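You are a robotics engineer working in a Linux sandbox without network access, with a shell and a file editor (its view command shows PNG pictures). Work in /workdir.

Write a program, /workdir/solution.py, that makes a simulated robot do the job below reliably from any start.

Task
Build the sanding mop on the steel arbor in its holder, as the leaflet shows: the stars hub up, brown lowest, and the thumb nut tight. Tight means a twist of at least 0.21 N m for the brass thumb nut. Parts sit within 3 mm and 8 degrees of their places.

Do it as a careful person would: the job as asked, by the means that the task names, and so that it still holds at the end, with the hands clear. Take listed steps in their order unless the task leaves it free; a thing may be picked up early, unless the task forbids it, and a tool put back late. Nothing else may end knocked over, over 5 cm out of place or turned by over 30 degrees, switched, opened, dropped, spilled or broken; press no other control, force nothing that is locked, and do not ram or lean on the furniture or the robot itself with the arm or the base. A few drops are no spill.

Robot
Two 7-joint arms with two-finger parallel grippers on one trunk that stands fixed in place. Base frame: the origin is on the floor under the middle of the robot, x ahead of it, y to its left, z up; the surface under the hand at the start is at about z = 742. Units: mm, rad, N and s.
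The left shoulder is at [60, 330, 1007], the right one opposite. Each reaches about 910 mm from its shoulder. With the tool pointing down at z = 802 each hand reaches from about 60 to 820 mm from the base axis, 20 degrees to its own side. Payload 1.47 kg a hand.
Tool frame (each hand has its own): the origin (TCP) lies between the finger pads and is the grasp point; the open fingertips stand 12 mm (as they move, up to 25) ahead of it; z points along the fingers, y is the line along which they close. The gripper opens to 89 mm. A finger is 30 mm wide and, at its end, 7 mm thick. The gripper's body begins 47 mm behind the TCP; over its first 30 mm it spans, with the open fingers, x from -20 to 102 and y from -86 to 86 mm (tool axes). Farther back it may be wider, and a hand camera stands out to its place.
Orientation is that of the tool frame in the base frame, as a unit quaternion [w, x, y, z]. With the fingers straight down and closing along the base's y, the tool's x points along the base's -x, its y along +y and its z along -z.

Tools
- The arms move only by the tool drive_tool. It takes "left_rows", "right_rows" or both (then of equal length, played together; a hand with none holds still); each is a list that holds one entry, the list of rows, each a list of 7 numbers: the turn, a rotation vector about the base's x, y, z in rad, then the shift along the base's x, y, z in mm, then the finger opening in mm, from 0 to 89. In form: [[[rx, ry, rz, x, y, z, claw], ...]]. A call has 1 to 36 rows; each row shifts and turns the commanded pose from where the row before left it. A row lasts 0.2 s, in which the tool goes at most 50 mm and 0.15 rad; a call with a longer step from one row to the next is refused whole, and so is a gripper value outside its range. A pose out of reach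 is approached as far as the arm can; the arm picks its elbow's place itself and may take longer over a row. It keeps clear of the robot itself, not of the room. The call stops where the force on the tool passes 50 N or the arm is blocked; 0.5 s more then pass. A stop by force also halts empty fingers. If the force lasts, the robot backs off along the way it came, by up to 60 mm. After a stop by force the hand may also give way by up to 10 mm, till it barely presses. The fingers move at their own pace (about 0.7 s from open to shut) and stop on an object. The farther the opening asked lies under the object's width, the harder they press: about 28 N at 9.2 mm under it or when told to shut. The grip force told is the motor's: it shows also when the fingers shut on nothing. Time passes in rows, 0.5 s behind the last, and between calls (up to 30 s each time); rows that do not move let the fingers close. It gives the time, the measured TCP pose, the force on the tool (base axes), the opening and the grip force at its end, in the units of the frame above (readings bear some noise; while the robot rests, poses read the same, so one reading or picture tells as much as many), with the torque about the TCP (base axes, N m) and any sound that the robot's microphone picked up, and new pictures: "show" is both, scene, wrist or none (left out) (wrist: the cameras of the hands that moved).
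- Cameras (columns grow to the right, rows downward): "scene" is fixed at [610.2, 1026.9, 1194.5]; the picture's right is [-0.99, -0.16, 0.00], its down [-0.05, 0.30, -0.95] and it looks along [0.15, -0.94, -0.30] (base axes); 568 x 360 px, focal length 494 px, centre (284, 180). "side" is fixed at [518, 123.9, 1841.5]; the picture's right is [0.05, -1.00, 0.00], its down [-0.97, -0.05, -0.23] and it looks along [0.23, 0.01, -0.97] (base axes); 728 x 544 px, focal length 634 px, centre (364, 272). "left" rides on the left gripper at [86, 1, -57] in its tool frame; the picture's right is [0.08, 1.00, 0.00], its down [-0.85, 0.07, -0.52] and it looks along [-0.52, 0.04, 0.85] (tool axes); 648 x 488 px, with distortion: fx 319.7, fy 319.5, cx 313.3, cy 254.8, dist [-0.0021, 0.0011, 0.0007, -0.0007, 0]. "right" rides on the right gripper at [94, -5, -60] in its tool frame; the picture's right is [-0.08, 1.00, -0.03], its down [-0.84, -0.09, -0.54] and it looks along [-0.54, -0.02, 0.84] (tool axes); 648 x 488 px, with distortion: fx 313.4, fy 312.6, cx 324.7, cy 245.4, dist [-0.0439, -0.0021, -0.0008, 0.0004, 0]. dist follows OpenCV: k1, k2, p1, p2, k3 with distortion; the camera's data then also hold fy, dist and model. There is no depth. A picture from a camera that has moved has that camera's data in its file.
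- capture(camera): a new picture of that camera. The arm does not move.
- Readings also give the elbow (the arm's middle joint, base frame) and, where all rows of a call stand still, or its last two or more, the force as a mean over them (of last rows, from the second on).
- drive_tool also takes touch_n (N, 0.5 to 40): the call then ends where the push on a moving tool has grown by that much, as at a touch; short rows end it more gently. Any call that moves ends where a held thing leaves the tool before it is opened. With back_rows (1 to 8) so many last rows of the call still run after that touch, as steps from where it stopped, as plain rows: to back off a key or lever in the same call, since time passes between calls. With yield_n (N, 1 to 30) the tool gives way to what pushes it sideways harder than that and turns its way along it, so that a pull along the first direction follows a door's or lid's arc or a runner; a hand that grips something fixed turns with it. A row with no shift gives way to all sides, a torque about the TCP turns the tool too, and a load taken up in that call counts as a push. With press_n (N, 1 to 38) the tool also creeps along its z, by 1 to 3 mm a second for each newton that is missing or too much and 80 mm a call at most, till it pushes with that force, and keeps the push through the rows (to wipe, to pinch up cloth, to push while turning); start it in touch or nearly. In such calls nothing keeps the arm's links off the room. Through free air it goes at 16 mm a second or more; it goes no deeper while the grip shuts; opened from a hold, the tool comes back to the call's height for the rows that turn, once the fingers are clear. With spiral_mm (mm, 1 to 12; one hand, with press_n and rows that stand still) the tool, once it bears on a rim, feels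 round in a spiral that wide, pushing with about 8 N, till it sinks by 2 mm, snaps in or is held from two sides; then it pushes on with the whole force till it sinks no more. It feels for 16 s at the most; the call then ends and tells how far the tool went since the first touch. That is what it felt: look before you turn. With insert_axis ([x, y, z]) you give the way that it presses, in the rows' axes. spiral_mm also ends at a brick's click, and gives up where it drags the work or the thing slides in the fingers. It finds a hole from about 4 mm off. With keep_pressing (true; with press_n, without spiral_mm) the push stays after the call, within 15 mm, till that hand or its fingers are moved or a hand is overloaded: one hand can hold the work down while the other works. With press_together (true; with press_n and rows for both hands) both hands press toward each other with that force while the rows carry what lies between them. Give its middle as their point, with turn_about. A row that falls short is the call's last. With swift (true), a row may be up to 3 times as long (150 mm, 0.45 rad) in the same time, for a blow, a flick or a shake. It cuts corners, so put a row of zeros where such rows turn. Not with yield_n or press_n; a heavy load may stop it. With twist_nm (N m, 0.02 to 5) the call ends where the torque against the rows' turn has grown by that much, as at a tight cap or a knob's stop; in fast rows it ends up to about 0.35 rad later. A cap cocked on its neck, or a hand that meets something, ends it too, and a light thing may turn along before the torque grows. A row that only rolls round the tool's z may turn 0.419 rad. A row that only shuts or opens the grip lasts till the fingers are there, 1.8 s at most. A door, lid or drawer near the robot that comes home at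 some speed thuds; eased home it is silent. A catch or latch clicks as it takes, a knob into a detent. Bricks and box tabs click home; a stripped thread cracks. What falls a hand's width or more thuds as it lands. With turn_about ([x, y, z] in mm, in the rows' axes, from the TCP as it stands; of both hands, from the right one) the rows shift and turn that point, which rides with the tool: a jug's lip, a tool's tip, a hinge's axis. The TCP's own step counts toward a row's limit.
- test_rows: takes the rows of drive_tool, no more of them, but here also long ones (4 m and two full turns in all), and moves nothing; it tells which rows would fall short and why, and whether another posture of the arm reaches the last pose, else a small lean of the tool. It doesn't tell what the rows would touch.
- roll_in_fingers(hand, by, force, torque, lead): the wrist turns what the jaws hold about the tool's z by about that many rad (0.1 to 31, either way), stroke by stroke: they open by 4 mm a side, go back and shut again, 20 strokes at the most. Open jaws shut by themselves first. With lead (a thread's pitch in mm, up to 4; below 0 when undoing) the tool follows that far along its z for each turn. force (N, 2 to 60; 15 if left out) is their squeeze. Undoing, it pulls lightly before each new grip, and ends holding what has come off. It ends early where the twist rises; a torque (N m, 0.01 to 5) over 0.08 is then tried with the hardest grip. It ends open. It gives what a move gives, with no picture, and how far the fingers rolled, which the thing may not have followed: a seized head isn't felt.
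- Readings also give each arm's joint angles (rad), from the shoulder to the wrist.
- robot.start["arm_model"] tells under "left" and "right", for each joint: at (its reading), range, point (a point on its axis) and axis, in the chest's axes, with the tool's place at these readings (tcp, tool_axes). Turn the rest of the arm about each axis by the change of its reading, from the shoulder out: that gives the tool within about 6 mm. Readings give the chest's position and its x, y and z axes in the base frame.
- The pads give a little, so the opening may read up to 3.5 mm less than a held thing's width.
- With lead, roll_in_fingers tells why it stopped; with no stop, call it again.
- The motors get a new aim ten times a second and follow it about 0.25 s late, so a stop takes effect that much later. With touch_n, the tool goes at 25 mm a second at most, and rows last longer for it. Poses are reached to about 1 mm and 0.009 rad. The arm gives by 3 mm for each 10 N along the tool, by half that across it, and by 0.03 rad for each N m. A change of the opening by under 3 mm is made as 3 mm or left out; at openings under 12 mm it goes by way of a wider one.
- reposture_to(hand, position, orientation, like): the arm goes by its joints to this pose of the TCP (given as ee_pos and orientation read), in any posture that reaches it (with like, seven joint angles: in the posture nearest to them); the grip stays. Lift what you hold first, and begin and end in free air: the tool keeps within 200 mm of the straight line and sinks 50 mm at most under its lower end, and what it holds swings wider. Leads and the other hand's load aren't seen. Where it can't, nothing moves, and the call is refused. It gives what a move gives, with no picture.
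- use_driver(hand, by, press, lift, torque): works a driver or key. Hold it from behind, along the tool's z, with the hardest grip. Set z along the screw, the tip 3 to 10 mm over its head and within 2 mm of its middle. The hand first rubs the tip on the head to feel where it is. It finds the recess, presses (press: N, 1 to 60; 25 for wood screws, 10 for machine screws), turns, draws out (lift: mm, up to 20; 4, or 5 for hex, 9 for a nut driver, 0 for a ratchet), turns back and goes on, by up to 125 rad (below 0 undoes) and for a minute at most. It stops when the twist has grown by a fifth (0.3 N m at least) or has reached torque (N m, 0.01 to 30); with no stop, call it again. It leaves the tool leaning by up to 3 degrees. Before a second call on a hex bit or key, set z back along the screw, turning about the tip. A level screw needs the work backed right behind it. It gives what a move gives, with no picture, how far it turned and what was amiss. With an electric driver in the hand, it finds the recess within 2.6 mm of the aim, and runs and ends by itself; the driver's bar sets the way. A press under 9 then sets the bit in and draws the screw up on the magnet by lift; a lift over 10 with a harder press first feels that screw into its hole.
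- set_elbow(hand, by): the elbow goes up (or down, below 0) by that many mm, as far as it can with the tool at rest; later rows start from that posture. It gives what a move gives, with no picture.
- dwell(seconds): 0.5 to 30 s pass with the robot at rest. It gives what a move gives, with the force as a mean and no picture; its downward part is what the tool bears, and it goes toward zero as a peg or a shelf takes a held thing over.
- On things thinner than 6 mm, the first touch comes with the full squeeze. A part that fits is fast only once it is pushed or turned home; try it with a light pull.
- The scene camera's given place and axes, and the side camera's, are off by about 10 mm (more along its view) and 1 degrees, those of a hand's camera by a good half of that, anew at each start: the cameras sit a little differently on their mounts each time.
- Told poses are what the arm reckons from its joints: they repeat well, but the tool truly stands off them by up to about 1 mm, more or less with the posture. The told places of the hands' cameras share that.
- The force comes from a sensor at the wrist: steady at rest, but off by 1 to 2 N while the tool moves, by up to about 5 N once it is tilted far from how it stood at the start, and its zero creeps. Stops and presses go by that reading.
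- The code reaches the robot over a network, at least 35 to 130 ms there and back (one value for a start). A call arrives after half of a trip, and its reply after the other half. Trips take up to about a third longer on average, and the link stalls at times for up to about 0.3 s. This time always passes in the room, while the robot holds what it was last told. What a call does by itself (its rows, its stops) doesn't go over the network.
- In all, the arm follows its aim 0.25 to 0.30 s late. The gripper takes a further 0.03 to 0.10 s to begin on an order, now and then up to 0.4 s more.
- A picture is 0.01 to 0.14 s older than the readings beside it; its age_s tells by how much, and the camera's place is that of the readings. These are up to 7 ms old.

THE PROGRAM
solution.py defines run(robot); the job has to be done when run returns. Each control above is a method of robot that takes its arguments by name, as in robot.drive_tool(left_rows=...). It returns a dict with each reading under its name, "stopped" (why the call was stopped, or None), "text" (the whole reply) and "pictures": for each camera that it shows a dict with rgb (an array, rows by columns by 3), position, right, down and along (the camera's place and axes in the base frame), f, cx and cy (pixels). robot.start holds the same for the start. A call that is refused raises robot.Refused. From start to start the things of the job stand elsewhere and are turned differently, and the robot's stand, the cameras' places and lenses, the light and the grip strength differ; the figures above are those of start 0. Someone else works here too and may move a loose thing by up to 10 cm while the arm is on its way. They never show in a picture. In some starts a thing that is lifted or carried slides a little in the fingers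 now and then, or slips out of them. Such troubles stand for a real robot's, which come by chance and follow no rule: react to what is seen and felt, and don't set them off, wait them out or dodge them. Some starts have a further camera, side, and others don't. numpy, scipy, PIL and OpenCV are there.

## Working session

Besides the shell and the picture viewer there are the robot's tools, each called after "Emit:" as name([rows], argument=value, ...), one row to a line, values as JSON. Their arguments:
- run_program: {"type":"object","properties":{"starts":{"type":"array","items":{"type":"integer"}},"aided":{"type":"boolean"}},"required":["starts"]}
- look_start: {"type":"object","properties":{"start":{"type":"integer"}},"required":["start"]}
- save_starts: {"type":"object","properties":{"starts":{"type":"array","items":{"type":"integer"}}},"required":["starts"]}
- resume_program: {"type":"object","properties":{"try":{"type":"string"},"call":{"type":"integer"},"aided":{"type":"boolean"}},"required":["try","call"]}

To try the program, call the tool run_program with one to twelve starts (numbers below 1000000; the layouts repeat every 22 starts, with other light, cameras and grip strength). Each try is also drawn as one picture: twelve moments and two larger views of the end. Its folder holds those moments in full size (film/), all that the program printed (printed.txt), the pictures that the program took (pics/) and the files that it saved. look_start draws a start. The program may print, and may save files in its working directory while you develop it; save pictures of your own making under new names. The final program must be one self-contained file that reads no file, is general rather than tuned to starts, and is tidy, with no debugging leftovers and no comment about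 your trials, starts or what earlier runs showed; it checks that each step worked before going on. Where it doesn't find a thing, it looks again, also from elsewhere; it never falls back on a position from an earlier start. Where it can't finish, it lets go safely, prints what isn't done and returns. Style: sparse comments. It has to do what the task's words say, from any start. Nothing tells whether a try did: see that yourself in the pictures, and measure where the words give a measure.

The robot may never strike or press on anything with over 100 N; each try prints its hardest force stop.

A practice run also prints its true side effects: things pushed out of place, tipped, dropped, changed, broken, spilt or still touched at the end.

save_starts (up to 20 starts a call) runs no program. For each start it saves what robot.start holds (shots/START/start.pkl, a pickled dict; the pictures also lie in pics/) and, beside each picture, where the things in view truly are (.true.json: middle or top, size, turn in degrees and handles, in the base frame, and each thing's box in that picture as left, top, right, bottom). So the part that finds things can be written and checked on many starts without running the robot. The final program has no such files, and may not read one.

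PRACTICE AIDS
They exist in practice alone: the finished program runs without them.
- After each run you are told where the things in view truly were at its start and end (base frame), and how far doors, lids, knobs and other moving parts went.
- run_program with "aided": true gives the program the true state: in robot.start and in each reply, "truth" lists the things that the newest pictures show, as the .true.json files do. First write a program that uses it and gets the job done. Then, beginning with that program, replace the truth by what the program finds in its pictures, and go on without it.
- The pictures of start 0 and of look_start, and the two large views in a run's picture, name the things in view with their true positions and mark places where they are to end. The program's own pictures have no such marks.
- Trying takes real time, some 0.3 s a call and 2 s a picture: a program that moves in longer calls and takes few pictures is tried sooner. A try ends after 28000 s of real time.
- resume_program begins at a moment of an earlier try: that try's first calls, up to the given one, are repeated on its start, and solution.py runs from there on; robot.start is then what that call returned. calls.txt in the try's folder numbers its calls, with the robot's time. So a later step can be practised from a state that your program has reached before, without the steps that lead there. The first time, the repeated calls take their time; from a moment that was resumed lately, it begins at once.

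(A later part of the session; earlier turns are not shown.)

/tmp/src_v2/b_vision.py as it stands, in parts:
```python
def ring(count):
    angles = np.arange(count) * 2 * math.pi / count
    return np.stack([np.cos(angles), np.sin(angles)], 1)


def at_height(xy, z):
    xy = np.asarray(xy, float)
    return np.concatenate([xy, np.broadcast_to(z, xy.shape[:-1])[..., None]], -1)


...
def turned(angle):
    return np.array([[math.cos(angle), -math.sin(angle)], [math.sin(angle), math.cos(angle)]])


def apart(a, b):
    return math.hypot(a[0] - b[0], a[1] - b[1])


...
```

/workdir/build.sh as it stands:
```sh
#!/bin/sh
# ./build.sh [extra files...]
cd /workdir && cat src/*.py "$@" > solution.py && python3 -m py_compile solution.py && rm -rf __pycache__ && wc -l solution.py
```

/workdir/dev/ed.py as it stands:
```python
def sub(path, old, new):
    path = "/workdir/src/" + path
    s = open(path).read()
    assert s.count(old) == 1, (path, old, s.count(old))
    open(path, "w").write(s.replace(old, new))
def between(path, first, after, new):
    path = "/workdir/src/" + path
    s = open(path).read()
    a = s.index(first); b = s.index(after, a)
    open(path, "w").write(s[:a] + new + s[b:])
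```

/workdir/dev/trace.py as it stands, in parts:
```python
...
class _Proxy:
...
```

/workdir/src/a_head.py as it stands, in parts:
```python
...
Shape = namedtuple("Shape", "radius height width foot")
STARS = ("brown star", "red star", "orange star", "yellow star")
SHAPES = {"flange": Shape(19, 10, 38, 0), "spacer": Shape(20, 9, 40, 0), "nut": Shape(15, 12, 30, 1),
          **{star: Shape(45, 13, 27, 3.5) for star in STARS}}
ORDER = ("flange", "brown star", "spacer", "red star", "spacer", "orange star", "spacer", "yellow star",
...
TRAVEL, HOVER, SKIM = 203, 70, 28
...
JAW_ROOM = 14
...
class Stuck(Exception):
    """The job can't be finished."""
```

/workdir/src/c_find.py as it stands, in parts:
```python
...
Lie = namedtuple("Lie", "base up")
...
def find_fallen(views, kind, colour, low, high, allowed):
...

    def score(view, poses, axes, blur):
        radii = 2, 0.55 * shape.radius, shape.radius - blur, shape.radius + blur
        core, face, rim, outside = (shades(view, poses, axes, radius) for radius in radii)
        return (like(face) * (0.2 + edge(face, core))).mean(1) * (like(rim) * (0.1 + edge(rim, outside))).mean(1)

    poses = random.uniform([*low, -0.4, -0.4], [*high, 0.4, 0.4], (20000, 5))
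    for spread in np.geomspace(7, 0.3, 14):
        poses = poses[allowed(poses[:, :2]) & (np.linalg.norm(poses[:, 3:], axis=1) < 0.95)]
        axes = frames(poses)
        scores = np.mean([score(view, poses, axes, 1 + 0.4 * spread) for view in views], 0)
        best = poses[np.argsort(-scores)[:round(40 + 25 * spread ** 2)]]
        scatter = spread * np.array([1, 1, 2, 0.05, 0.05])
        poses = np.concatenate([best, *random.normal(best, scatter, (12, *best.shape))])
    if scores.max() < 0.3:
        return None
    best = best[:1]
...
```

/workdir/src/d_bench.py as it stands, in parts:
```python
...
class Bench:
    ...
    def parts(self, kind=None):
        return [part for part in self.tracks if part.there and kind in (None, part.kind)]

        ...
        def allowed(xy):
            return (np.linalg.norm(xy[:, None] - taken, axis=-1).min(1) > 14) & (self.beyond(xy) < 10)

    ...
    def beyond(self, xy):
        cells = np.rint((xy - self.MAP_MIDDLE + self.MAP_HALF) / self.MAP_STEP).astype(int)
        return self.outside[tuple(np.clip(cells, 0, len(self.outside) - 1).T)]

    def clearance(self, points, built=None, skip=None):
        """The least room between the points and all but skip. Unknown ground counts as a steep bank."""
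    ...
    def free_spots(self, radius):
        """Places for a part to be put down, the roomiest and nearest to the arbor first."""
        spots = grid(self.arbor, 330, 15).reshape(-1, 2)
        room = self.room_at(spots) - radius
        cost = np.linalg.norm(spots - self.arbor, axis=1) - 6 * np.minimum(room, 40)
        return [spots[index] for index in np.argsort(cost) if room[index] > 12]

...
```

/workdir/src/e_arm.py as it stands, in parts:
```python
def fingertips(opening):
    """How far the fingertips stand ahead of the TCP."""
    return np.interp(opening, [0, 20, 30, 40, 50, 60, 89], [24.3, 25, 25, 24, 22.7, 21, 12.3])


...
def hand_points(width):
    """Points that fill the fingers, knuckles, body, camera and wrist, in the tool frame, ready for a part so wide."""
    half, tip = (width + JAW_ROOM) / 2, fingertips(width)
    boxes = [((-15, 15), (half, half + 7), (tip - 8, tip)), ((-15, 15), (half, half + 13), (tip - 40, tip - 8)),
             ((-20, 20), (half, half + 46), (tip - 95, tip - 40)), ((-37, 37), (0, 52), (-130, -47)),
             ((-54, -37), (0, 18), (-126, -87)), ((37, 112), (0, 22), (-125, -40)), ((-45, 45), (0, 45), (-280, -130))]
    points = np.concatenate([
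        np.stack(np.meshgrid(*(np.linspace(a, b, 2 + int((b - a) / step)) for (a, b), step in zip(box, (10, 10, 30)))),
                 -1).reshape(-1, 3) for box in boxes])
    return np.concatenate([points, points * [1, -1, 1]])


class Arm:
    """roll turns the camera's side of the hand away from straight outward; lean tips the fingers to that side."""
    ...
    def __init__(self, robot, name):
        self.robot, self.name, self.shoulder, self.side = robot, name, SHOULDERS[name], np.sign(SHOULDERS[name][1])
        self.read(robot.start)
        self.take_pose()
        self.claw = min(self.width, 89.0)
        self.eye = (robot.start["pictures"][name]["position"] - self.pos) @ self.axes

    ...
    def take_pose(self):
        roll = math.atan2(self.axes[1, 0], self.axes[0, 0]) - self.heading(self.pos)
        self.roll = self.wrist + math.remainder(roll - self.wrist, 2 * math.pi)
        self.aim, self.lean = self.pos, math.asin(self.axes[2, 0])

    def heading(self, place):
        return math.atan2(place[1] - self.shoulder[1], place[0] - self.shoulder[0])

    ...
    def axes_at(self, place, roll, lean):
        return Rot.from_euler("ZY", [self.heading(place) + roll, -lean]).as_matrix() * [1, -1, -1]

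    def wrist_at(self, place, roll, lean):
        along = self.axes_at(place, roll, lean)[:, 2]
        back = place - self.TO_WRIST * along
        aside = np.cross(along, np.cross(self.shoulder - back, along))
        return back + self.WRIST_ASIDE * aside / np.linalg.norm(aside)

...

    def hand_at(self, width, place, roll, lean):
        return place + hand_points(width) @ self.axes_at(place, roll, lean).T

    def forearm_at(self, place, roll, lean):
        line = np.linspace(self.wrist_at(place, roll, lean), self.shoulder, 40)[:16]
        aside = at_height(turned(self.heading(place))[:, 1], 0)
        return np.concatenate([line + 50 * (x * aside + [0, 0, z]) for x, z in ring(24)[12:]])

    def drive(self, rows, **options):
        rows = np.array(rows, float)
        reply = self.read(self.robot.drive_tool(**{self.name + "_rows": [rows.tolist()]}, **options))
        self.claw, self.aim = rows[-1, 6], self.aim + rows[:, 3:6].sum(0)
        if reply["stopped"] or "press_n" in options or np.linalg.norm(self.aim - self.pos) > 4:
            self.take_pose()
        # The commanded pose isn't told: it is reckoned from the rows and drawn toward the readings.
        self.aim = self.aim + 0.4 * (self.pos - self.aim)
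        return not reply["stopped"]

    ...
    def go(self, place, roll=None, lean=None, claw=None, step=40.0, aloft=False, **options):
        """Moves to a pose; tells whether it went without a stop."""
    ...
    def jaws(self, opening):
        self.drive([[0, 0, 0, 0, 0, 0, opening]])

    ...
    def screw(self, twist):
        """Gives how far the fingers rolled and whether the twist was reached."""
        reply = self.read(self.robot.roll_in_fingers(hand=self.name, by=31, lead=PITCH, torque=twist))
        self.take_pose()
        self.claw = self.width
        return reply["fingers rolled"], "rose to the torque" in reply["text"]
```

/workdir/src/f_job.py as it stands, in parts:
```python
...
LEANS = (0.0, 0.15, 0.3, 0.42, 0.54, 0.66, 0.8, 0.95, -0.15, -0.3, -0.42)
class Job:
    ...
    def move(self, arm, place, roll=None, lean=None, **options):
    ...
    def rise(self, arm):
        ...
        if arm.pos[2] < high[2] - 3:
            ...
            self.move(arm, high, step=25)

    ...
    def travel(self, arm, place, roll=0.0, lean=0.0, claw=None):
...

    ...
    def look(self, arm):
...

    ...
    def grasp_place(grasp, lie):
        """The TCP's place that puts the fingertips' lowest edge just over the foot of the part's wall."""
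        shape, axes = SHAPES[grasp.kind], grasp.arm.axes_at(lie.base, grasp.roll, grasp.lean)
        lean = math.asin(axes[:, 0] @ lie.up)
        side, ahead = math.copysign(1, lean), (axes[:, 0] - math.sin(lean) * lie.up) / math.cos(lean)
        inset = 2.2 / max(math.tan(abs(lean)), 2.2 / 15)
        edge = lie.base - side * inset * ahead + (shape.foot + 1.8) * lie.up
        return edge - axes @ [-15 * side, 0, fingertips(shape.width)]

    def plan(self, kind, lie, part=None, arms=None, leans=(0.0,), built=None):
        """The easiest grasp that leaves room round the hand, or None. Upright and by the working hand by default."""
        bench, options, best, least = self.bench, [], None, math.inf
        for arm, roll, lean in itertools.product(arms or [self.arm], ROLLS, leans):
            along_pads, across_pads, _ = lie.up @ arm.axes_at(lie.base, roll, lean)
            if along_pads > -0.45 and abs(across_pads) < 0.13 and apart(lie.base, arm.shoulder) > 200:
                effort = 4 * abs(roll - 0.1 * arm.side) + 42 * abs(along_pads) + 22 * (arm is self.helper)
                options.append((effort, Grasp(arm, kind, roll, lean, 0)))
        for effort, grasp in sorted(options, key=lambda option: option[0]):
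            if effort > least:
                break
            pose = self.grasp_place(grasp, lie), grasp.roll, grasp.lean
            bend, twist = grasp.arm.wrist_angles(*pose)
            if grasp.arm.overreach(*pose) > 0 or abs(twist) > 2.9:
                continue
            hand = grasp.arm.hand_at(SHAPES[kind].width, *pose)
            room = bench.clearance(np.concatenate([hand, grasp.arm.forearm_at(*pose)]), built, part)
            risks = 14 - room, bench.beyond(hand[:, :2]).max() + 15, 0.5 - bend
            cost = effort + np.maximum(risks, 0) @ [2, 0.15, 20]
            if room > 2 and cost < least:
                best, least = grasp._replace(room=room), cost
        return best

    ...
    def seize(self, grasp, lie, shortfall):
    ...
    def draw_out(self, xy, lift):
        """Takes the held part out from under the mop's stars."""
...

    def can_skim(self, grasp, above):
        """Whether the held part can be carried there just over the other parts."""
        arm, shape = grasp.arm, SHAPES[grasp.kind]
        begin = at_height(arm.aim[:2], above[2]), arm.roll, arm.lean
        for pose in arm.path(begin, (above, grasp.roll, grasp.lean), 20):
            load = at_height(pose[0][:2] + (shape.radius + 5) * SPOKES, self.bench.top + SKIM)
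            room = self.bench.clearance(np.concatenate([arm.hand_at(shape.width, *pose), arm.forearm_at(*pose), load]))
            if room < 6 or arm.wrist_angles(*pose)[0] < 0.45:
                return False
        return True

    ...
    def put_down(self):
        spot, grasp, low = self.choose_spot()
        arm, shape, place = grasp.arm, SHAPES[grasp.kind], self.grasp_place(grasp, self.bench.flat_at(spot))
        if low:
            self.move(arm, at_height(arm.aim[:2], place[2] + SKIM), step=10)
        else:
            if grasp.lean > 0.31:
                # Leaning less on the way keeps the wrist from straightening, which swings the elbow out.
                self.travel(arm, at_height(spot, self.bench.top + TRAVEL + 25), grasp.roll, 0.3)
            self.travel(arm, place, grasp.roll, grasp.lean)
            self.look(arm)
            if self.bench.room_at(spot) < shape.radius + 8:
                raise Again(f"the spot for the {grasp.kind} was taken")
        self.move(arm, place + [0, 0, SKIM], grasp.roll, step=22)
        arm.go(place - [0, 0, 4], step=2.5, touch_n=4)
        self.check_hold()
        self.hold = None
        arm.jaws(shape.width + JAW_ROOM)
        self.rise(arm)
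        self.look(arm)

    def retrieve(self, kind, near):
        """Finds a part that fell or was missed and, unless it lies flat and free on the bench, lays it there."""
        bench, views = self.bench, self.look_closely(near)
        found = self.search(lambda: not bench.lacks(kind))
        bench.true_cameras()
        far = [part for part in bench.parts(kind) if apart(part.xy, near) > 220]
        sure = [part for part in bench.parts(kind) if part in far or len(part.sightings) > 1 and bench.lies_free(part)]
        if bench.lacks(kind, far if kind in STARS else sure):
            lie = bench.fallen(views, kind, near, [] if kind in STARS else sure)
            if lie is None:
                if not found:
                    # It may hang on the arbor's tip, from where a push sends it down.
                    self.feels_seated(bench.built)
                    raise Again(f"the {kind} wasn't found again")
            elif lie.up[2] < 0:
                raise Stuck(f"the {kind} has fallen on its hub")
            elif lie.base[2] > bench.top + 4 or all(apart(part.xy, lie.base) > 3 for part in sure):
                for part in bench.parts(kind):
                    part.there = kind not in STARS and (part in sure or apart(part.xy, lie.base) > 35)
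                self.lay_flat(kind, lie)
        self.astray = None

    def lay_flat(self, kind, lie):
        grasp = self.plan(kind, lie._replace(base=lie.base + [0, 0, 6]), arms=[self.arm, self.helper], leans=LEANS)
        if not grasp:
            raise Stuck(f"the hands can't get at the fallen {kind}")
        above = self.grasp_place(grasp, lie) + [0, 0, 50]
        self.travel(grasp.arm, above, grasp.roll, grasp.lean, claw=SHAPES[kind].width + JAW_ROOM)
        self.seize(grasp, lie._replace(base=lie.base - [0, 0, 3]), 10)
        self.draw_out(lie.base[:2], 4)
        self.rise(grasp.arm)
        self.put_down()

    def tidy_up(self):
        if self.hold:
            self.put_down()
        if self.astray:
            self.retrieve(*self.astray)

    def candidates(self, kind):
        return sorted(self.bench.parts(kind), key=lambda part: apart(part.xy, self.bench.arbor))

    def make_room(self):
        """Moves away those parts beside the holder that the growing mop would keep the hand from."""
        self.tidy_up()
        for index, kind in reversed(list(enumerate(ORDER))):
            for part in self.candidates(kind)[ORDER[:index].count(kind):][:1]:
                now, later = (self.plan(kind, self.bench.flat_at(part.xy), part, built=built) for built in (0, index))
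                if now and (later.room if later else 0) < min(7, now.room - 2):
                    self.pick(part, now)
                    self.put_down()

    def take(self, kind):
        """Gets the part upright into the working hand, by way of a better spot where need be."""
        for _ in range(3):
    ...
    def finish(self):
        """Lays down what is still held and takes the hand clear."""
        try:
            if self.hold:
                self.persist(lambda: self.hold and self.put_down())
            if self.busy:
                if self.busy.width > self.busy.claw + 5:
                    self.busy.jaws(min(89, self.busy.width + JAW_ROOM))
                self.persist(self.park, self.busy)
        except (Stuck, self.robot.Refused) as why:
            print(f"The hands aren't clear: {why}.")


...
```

```bash
cd /workdir && tail -4 runs/023_start14/calls.txt; tail -3 runs/023_start13/calls.txt; grep true_cam runs/023_start14/log.txt | tail -1;  grep true_cam runs/023_start13/log.txt | tail -1; cat > dev/flip.py <<'EOF'


def run(robot):
    p = _Proxy(robot)
    p.start = dict(robot.start, pictures={**robot.capture(camera="left")["pictures"], **robot.capture(camera="right")["pictures"]})
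    a = Arm(p, "left"); top = 739.3; xy = np.array([617.2, 322.7])
    roll, lean = -1.7, -0.25
    axes = a.axes_at(xy, roll, lean); back = at_height(axes[:2, 0] / math.cos(lean), 0)
    place = at_height(xy, top + 9) + 16 * back - axes @ [-15, 0, 12.5]
    a.go(place + [0, 0, 220], roll, lean, claw=89, aloft=True)
    a.go(place + [0, 0, 30], step=20)
    a.go(place, step=4, touch_n=4)
    p.capture(camera="left")
    a.go(place - 10 * back, step=3, touch_n=4)
    a.jaws(77)
    p.capture(camera="left")
    a.go(place + 20 * back + [0, 0, 20], step=8)
    a.go(place + 20 * back + [0, 0, 220], step=20)
    p.capture(camera="left")
    spot = np.array([500, 160.0])
    a.go(at_height(spot, top + 240), 1.57, lean)
    a.go(at_height(spot, top + 240), 1.57, 1.53)
    p.capture(camera="scene")
    a.go(at_height(spot, top + 100), step=20)
    a.go(at_height(spot, top + 60), step=3, touch_n=3)
    p.capture(camera="scene"); p.capture(camera="left")
    a.jaws(89)
    a.go(at_height(spot, top + 200), step=15)
    p.capture(camera="scene"); p.capture(camera="left")
EOF
sed -i 's/spot = np.array(\[500, 160.0\])/spot = np.array([510, 60.0])/' dev/flip.py; ./build.sh dev/trace.py dev/flip.py
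```

```text
77 122.8 s capture
78 127.0 s drive_tool
79 127.1 s capture
80 132.1 s drive_tool
90 141.2 s drive_tool
91 141.2 s capture
92 146.5 s drive_tool
   = true_cameras -> None top 738.70 [  0.34   0.46 -13.16   3.44  -4.5   10.04   0.     0.     0.     0.     0.     0.  ] arbor [636.85 410.  ] wood 0.04
   = true_cameras -> None top 745.68 [-7.68  1.39  1.09 -0.68  5.4  -2.5   0.    0.    0.    0.    0.    0.  ] arbor [571.49 299.15] wood 0.16
1266 solution.py
```

View /workdir/runs/023_start14/film/11_132s.png

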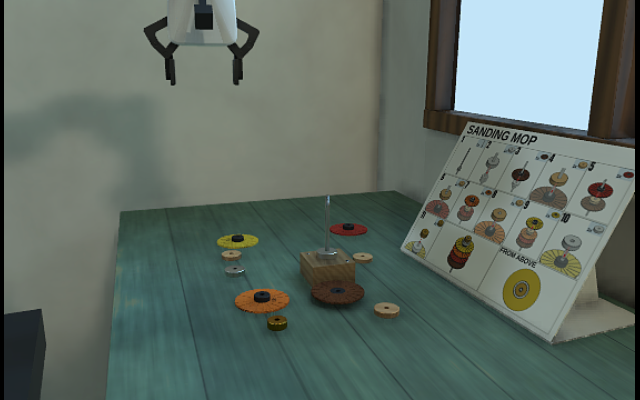

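Emit:
resume_program(try="023_start14", call=79, aided=true)

```text
start 14: the program ran to its end; ended at 159 s after 23 calls; force stops 0; side effects: none; picture: runs/024_start14/film.png
truly, at the start (base frame, mm): metal flange middle [609.0, 508.0, 744.0], turned 10.0 degrees; brown sanding star middle [594.0, 145.0, 746.0], turned -149.0 degrees; wooden spacer middle [665.0, 241.0, 744.0], turned 140.0 degrees; red sanding star middle [802.0, 657.0, 746.0], turned -157.0 degrees; wooden spacer middle [740.0, 466.0, 744.0], turned 131.0 degrees; orange sanding star middle [497.0, 357.0, 746.0], turned 63.0 degrees; wooden spacer middle [502.0, 581.0, 744.0], turned -141.0 degrees; yellow sanding star middle [539.0, 672.0, 746.0], turned -127.0 degrees; metal flange middle [486.0, 494.0, 744.0], turned -61.0 degrees; brass thumb nut middle [491.0, 264.0, 745.0], turned -43.0 degrees; steel arbor middle [637.0, 410.0, 820.0], turned -95.0 degrees
truly, at the end (base frame, mm): metal flange middle [637.0, 410.0, 787.0], turned 19.0 degrees; brown sanding star middle [507.0, 49.0, 746.0], turned 49.0 degrees; wooden spacer middle [665.0, 241.0, 744.0], turned 140.0 degrees; red sanding star middle [802.0, 657.0, 746.0], turned -157.0 degrees; wooden spacer middle [740.0, 466.0, 744.0], turned 131.0 degrees; orange sanding star middle [497.0, 357.0, 746.0], turned 63.0 degrees; wooden spacer middle [502.0, 581.0, 744.0], turned -141.0 degrees; yellow sanding star middle [539.0, 672.0, 746.0], turned -127.0 degrees; metal flange middle [486.0, 494.0, 744.0], turned -61.0 degrees; brass thumb nut middle [491.0, 264.0, 745.0], turned -43.0 degrees; steel arbor middle [637.0, 410.0, 820.0], turned -95.0 degrees
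```

```bash
cd /workdir && d=$(ls -d runs/* | tail -1); grep -e '^#' -e "T brown" $d/log.txt | grep -v capture | cut -c1-200; ls $d/pics/*.png | tr '\n' ' '
```

```text
  T brown sanding star [618.0, 323.0, 746.0] tilt 180 [739.0, 752.0]
#1 l 128.8 d [  3.1 -36.7 -62.5] c 89  -> [613.9, 289.5, 977.8] F [0.4, 0.0, 0.5] w 88.8 0.0 j7 -1.4 ex 193 el 18 
#2 l 131.4 d [  -0.6   -0.  -190.4] c 89  -> [611.9, 288.8, 787.2] F [0.3, -1.1, 0.5] w 88.8 0.0 j7 -1.2 ex 256 el 34 
#3 l 133.8 d [  0.2   0.2 -30.2] c 89 {'touch_n': 4} -> [611.9, 288.9, 756.6] F [0.5, -0.7, 0.3] w 88.8 0.1 j7 -1.1 ex 270 el 36 
#5 l 135.3 d [ 1.6 10.1  0. ] c 89 {'touch_n': 4} -> [613.3, 299.1, 756.3] F [0.7, -1.0, 0.0] w 88.8 0.0 j7 -1.2 ex 270 el 35 
#6 l 136.4 d [0. 0. 0.] c 77  -> [613.5, 299.2, 757.1] F [0.4, -1.0, 1.6] w 86.0 22.3 j7 -1.1 ex 270 el 35 
  T brown sanding star [618.0, 324.0, 746.0] tilt 180 [739.0, 752.0]
#8 l 138.2 d [ -4.  -29.6  19.9] c 77  -> [609.5, 269.5, 776.4] F [0.6, -0.8, -0.1] w 86.0 22.4 j7 -1.2 ex 262 el 35 
  T brown sanding star [615.0, 294.0, 765.0] tilt 180 [758.0, 772.0]
#9 l 141.0 d [  0.    0.  200.1] c 77  -> [609.5, 268.6, 976.2] F [0.3, -0.7, -0.2] w 86.0 22.6 j7 -1.4 ex 191 el 18 
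  T brown sanding star [616.0, 294.0, 965.0] tilt 180 [958.0, 972.0]
#11 l 145.8 d [ -99.6 -209.2    2.8] c 77  -> [509.5, 60.5, 978.2] F [-0.3, -0.2, -0.6] w 86.0 22.4 j7 1.4 ex 161 el 23 
  T brown sanding star [497.0, 38.0, 967.0] tilt 180 [960.0, 973.0]
#12 l 149.1 d [ 0.2 -0.2  0.4] c 77  -> [510.6, 60.3, 979.6] F [0.9, -0.2, 0.9] w 86.0 22.4 j7 2.4 ex 192 el -84 
  T brown sanding star [519.0, 74.0, 956.0] tilt 78 [897.0, 1015.0]
#14 l 151.5 d [  -0.2   -0.1 -140.1] c 77  -> [509.6, 59.9, 838.8] F [0.9, 0.0, 1.2] w 86.0 22.2 j7 2.6 ex 223 el -99 
  T brown sanding star [518.0, 74.0, 815.0] tilt 79 [756.0, 874.0]
#15 l 154.8 d [  0.2   0.  -39.8] c 77 {'touch_n': 3} -> [509.9, 60.4, 807.5] F [0.9, -0.2, 1.6] w 86.0 22.2 j7 2.6 ex 227 el -105 stopped in row 13 (left hand): the force on the tool changed by as mu
  T brown sanding star [519.0, 75.0, 784.0] tilt 78 [725.0, 843.0]
#18 l 156.1 d [0. 0. 0.] c 89  -> [509.9, 60.4, 807.4] F [1.2, 0.0, 1.3] w 88.8 0.0 j7 2.6 ex 227 el -106 
  T brown sanding star [507.0, 49.0, 746.0] tilt 0 [739.0, 752.0]
#19 l 158.6 d [  0.1  -0.4 131.8] c 89  -> [509.9, 60.7, 938.2] F [1.0, 0.1, 1.2] w 88.8 0.1 j7 2.5 ex 185 el -81 
runs/024_start14/pics/098_left.png runs/024_start14/pics/099_left.png runs/024_start14/pics/100_right.png runs/024_start14/pics/105_left.png runs/024_start14/pics/108_left.png runs/024_start14/pics/112_left.png runs/024_start14/pics/116_scene.png runs/024_start14/pics/119_scene.png runs/024_start14/pics/120_left.png runs/024_start14/pics/123_scene.png runs/024_start14/pics/124_left.png 
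```

```bash
cd /workdir/dev && cp -r ../src /tmp/src_v3 && python3 - <<'EOF'
from ed import *
sub("a_head.py",'''SHAPES = {"flange"''','''UPTURNED = {"upturned " + star: star for star in STARS}
SHAPES = {"flange"''')
sub("a_head.py",'''for star in STARS}}''','''for star in STARS}, **{star: Shape(45, 13, 87, 9) for star in UPTURNED}}''')
sub("e_arm.py",'''        roll = math.atan2(self.axes[1, 0], self.axes[0, 0]) - self.heading(self.pos)
''','''        roll = math.atan2(self.axes[0, 1], -self.axes[1, 1]) - self.heading(self.pos)
''')
sub("e_arm.py","self.pos, math.asin(self.axes[2, 0])","self.pos, math.atan2(self.axes[2, 0], -self.axes[2, 2])")
sub("e_arm.py","        self.claw = min(self.width, 89.0)\n","        self.claw = self.width\n")
sub("e_arm.py",'''        rows = np.array(rows, float)
''','''        rows = np.array(rows, float)
        rows[:, 6] = np.clip(rows[:, 6], 0, 89)
''')
sub("f_job.py","self.busy.jaws(min(89, self.busy.width + JAW_ROOM))","self.busy.jaws(self.busy.width + JAW_ROOM)")
sub("f_job.py",'''        inset = 2.2 / max(''','''        if grasp.kind in UPTURNED:
            # The rim is wider than the jaws, so the pads stop short of its middle.
            return lie.base + 4 * ahead + shape.foot * lie.up - axes @ [-15, 0, fingertips(89)]
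        inset = 2.2 / max(''')
sub("f_job.py",'''        self.hold = None
        arm.jaws(shape.width + JAW_ROOM)
        self.rise(arm)
        self.look(arm)
''','''        self.hold, self.astray = None, (grasp.kind, spot) if grasp.kind in UPTURNED else None
        arm.jaws(shape.width + JAW_ROOM)
        self.rise(arm)
        self.look(arm)

    def turn_over(self):
        """Stands the star that is held by its rim on edge, a little past upright, and lets it topple hub up."""
        bench, (arm, kind, level, *_) = self.bench, self.hold
        for spot, roll in itertools.product(bench.free_spots(SHAPES[kind].radius + 15), (1.6, -1.6)):
            pose = at_height(spot, bench.top + 60), roll, level + 1.78
            if 340 < apart(spot, arm.shoulder) < 560 and bench.clearance(arm.outline(kind, *pose)) > 8:
                break
        else:
            raise Stuck(f"there is no room to turn the {UPTURNED[kind]} over")
        high = at_height(spot, bench.top + TRAVEL + 40)
        self.travel(arm, high, roll, level)
        self.move(arm, high, *pose[1:])
        self.move(arm, pose[0] + [0, 0, 40], step=20)
        arm.go(pose[0], step=3, touch_n=3)
        self.hold, self.astray = None, (kind, spot)
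        arm.jaws(89)
        self.move(arm, high, step=15)
        self.move(arm, high, roll, 0)
''')
between("f_job.py","            elif lie.up[2] < 0:","    def candidates(self",'''            elif lie.base[2] > bench.top + 4 or all(apart(part.xy, lie.base) > 3 for part in sure):
                for part in bench.parts(kind):
                    part.there = kind not in STARS and (part in sure or apart(part.xy, lie.base) > 35)
                self.lift_fallen(kind, lie)
        self.astray = None

    def lift_fallen(self, kind, lie):
        arms, grasp = [self.arm, self.helper], None
        if lie.up[2] < 0:
            kind, lie = "upturned " + kind, Lie(lie.base + SHAPES[kind].height * lie.up, -lie.up)
            grasp = self.plan(kind, lie, arms=arms, leans=[-0.25])
        grasp = grasp or self.plan(kind, lie._replace(base=lie.base + [0, 0, 6]), arms=arms, leans=LEANS)
        if not grasp:
            raise Stuck(f"the hands can't get at the fallen {kind}")
        arm, place = grasp.arm, self.grasp_place(grasp, lie)
        if kind in UPTURNED:
            place += at_height(12 * turned(arm.heading(place) + grasp.roll)[:, 0], 0)
        self.travel(arm, place + [0, 0, 50], grasp.roll, grasp.lean, claw=SHAPES[kind].width + JAW_ROOM)
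        if kind in UPTURNED:
            arm.go(place, step=5, touch_n=5)
        else:
            lie = lie._replace(base=lie.base - [0, 0, 3])
        self.seize(grasp, lie, 10)
        self.draw_out(lie.base[:2], 4)
        self.rise(arm)

    def tidy_up(self):
        """Lays what is held or has fallen flat on the bench, a star hub up."""
        for _ in range(4):
            if self.astray:
                kind, near = self.astray
                self.retrieve(UPTURNED.get(kind, kind), near)
            if self.hold and self.hold.kind in UPTURNED and self.hold.lean < -0.15:
                self.turn_over()
            elif self.hold:
                self.put_down()

''')
between("e_arm.py","    def hand_at(self","    def drive(self",'''    def hand_at(self, kind, place, roll, lean):
        return place + hand_points(SHAPES[kind].width) @ self.axes_at(place, roll, lean).T

    def outline(self, kind, place, roll, lean):
        """Points on the hand and under the forearm."""
        line = np.linspace(self.wrist_at(place, roll, lean), self.shoulder, 40)[:16]
        aside = at_height(turned(self.heading(place))[:, 1], 0)
        forearm = [line + 50 * (x * aside + [0, 0, z]) for x, z in ring(24)[12:]]
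        return np.concatenate([self.hand_at(kind, place, roll, lean), *forearm])

''')
sub("e_arm.py","half, tip = (width + JAW_ROOM) / 2,","half, tip = min(width + JAW_ROOM, 89) / 2,")
sub("f_job.py",'''            hand = grasp.arm.hand_at(SHAPES[kind].width, *pose)
            room = bench.clearance(np.concatenate([hand, grasp.arm.forearm_at(*pose)]), built, part)
            risks = 14 - room, bench.beyond(hand[:, :2]).max() + 15, 0.5 - bend
''','''            room = bench.clearance(grasp.arm.outline(kind, *pose), built, part)
            risks = 14 - room, bench.beyond(grasp.arm.hand_at(kind, *pose)[:, :2]).max() + 15, 0.5 - bend
''')
sub("f_job.py","np.concatenate([arm.hand_at(shape.width, *pose), arm.forearm_at(*pose), load])","np.concatenate([arm.outline(grasp.kind, *pose), load])")
sub("c_find.py","poses[allowed(poses[:, :2]) & (np.linalg.norm(poses[:, 3:], axis=1) < 0.95)]","poses[allowed(poses[:, :2]) & (poses[:, 2] > low[2] - 4) & (np.hypot(*poses[:, 3:].T) < 0.95)]")
EOF
grep -e "T orange" ../runs/023_start3/log.txt | tail -3; grep -n -e "= fallen" -e "> retrieve" -e "capture left" ../runs/023_start16/log.txt | sed -n '10,22p' | cut -c1-70 | tr '\n' ';'; ls ../runs/023_start3/pics/*_left.png | tail -14 | xargs -n1 basename | tr '\n' ' '; grep -e "capture left" -e "> retrieve" -e "= fallen" ../runs/023_start3/log.txt | tail -16 | cut -c1-30 | tr '\n' ';'; ls ../runs/023_start16/pics/*_left.png | xargs -n1 basename | tr '\n' ' '
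```

```text
   T orange sanding star [573.0, 288.0, 902.0] tilt 35 [869.0, 936.0]
    T orange sanding star [573.0, 289.0, 903.0] tilt 32 [871.0, 935.0]
     T orange sanding star [546.0, 335.0, 780.0] tilt 121 [735.0, 826.0]
83: #30 capture left;88:  #33 capture left;93:  > retrieve flange [574.5 324.4] (wall 41);95:   #35 capture left;98:   #37 capture left;101:   #39 capture left;105:    #41 capture left;111:    #44 capture left;116:    #46 capture left;122:    #49 capture left;127:    #51 capture left;132:    #53 capture left;137:    #55 capture left;455_left.png 457_left.png 459_left.png 462_left.png 464_left.png 466_left.png 468_left.png 470_left.png 472_left.png 474_left.png 476_left.png 478_left.png 486_left.png 487_left.png   #408 capture left;  > retrieve orange star [574.;   #410 capture left;   #412 capture left;   #414 capture left;    #416 capture left;    #418 capture left;    #420 capture left;    #422 capture left;    #424 capture left;    #426 capture left;    #428 capture left;    #430 capture left;   = fallen [.,.,.] orange sta;     #437 capture left;  #438 capture left;000_left.png 007_left.png 009_left.png 012_left.png 016_left.png 020_left.png 022_left.png 025_left.png 027_left.png 031_left.png 038_left.png 041_left.png 044_left.png 046_left.png 049_left.png 051_left.png 055_left.png 058_left.png 061_left.png 064_left.png 066_left.png 069_left.png 071_left.png 080_left.png 083_left.png 085_left.png 089_left.png 091_left.png 094_left.png 096_left.png 098_left.png 101_left.png 103_left.png 105_left.png 
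```

```bash
cd /workdir; ls; wc -l src/*.py; cat build.sh; ls dev; ls runs | tail -20
```

```text
build.sh
dev
pics
runs
shots
solution.py
src
start0
   36 src/a_head.py
  161 src/b_vision.py
  170 src/c_find.py
  183 src/d_bench.py
  148 src/e_arm.py
  510 src/f_job.py
 1208 total
#!/bin/sh
# ./build.sh [extra files...]
cd /workdir && cat src/*.py "$@" > solution.py && python3 -m py_compile solution.py && rm -rf __pycache__ && wc -l solution.py
arm0.py
base.py
data.py
drop.py
drop2.py
e1.py
e2.py
e3.py
e4.py
ed.py
flip.py
lib.py
mont.py
mounts.pkl
pics.py
short.py
spike.py
t_2021.py
t_arb.py
t_ba.py
t_close.py
t_cover.py
t_det.py
t_fall.py
t_fall2.py
t_hold.py
t_notes.py
t_ph.py
t_ph2.py
t_ph3.py
t_slip.py
trace.py
truth.py
twist.py
x_back.py
x_roll.py
020_start2022
020_start2023
021_start2017
022_start2021
022_start2993
022_start2995
022_start2996
022_start2997
022_start2998
022_start3003
022_start3005
022_start3006
022_start3008
022_start3010
022_start3011
023_start13
023_start14
023_start16
023_start3
024_start14
```

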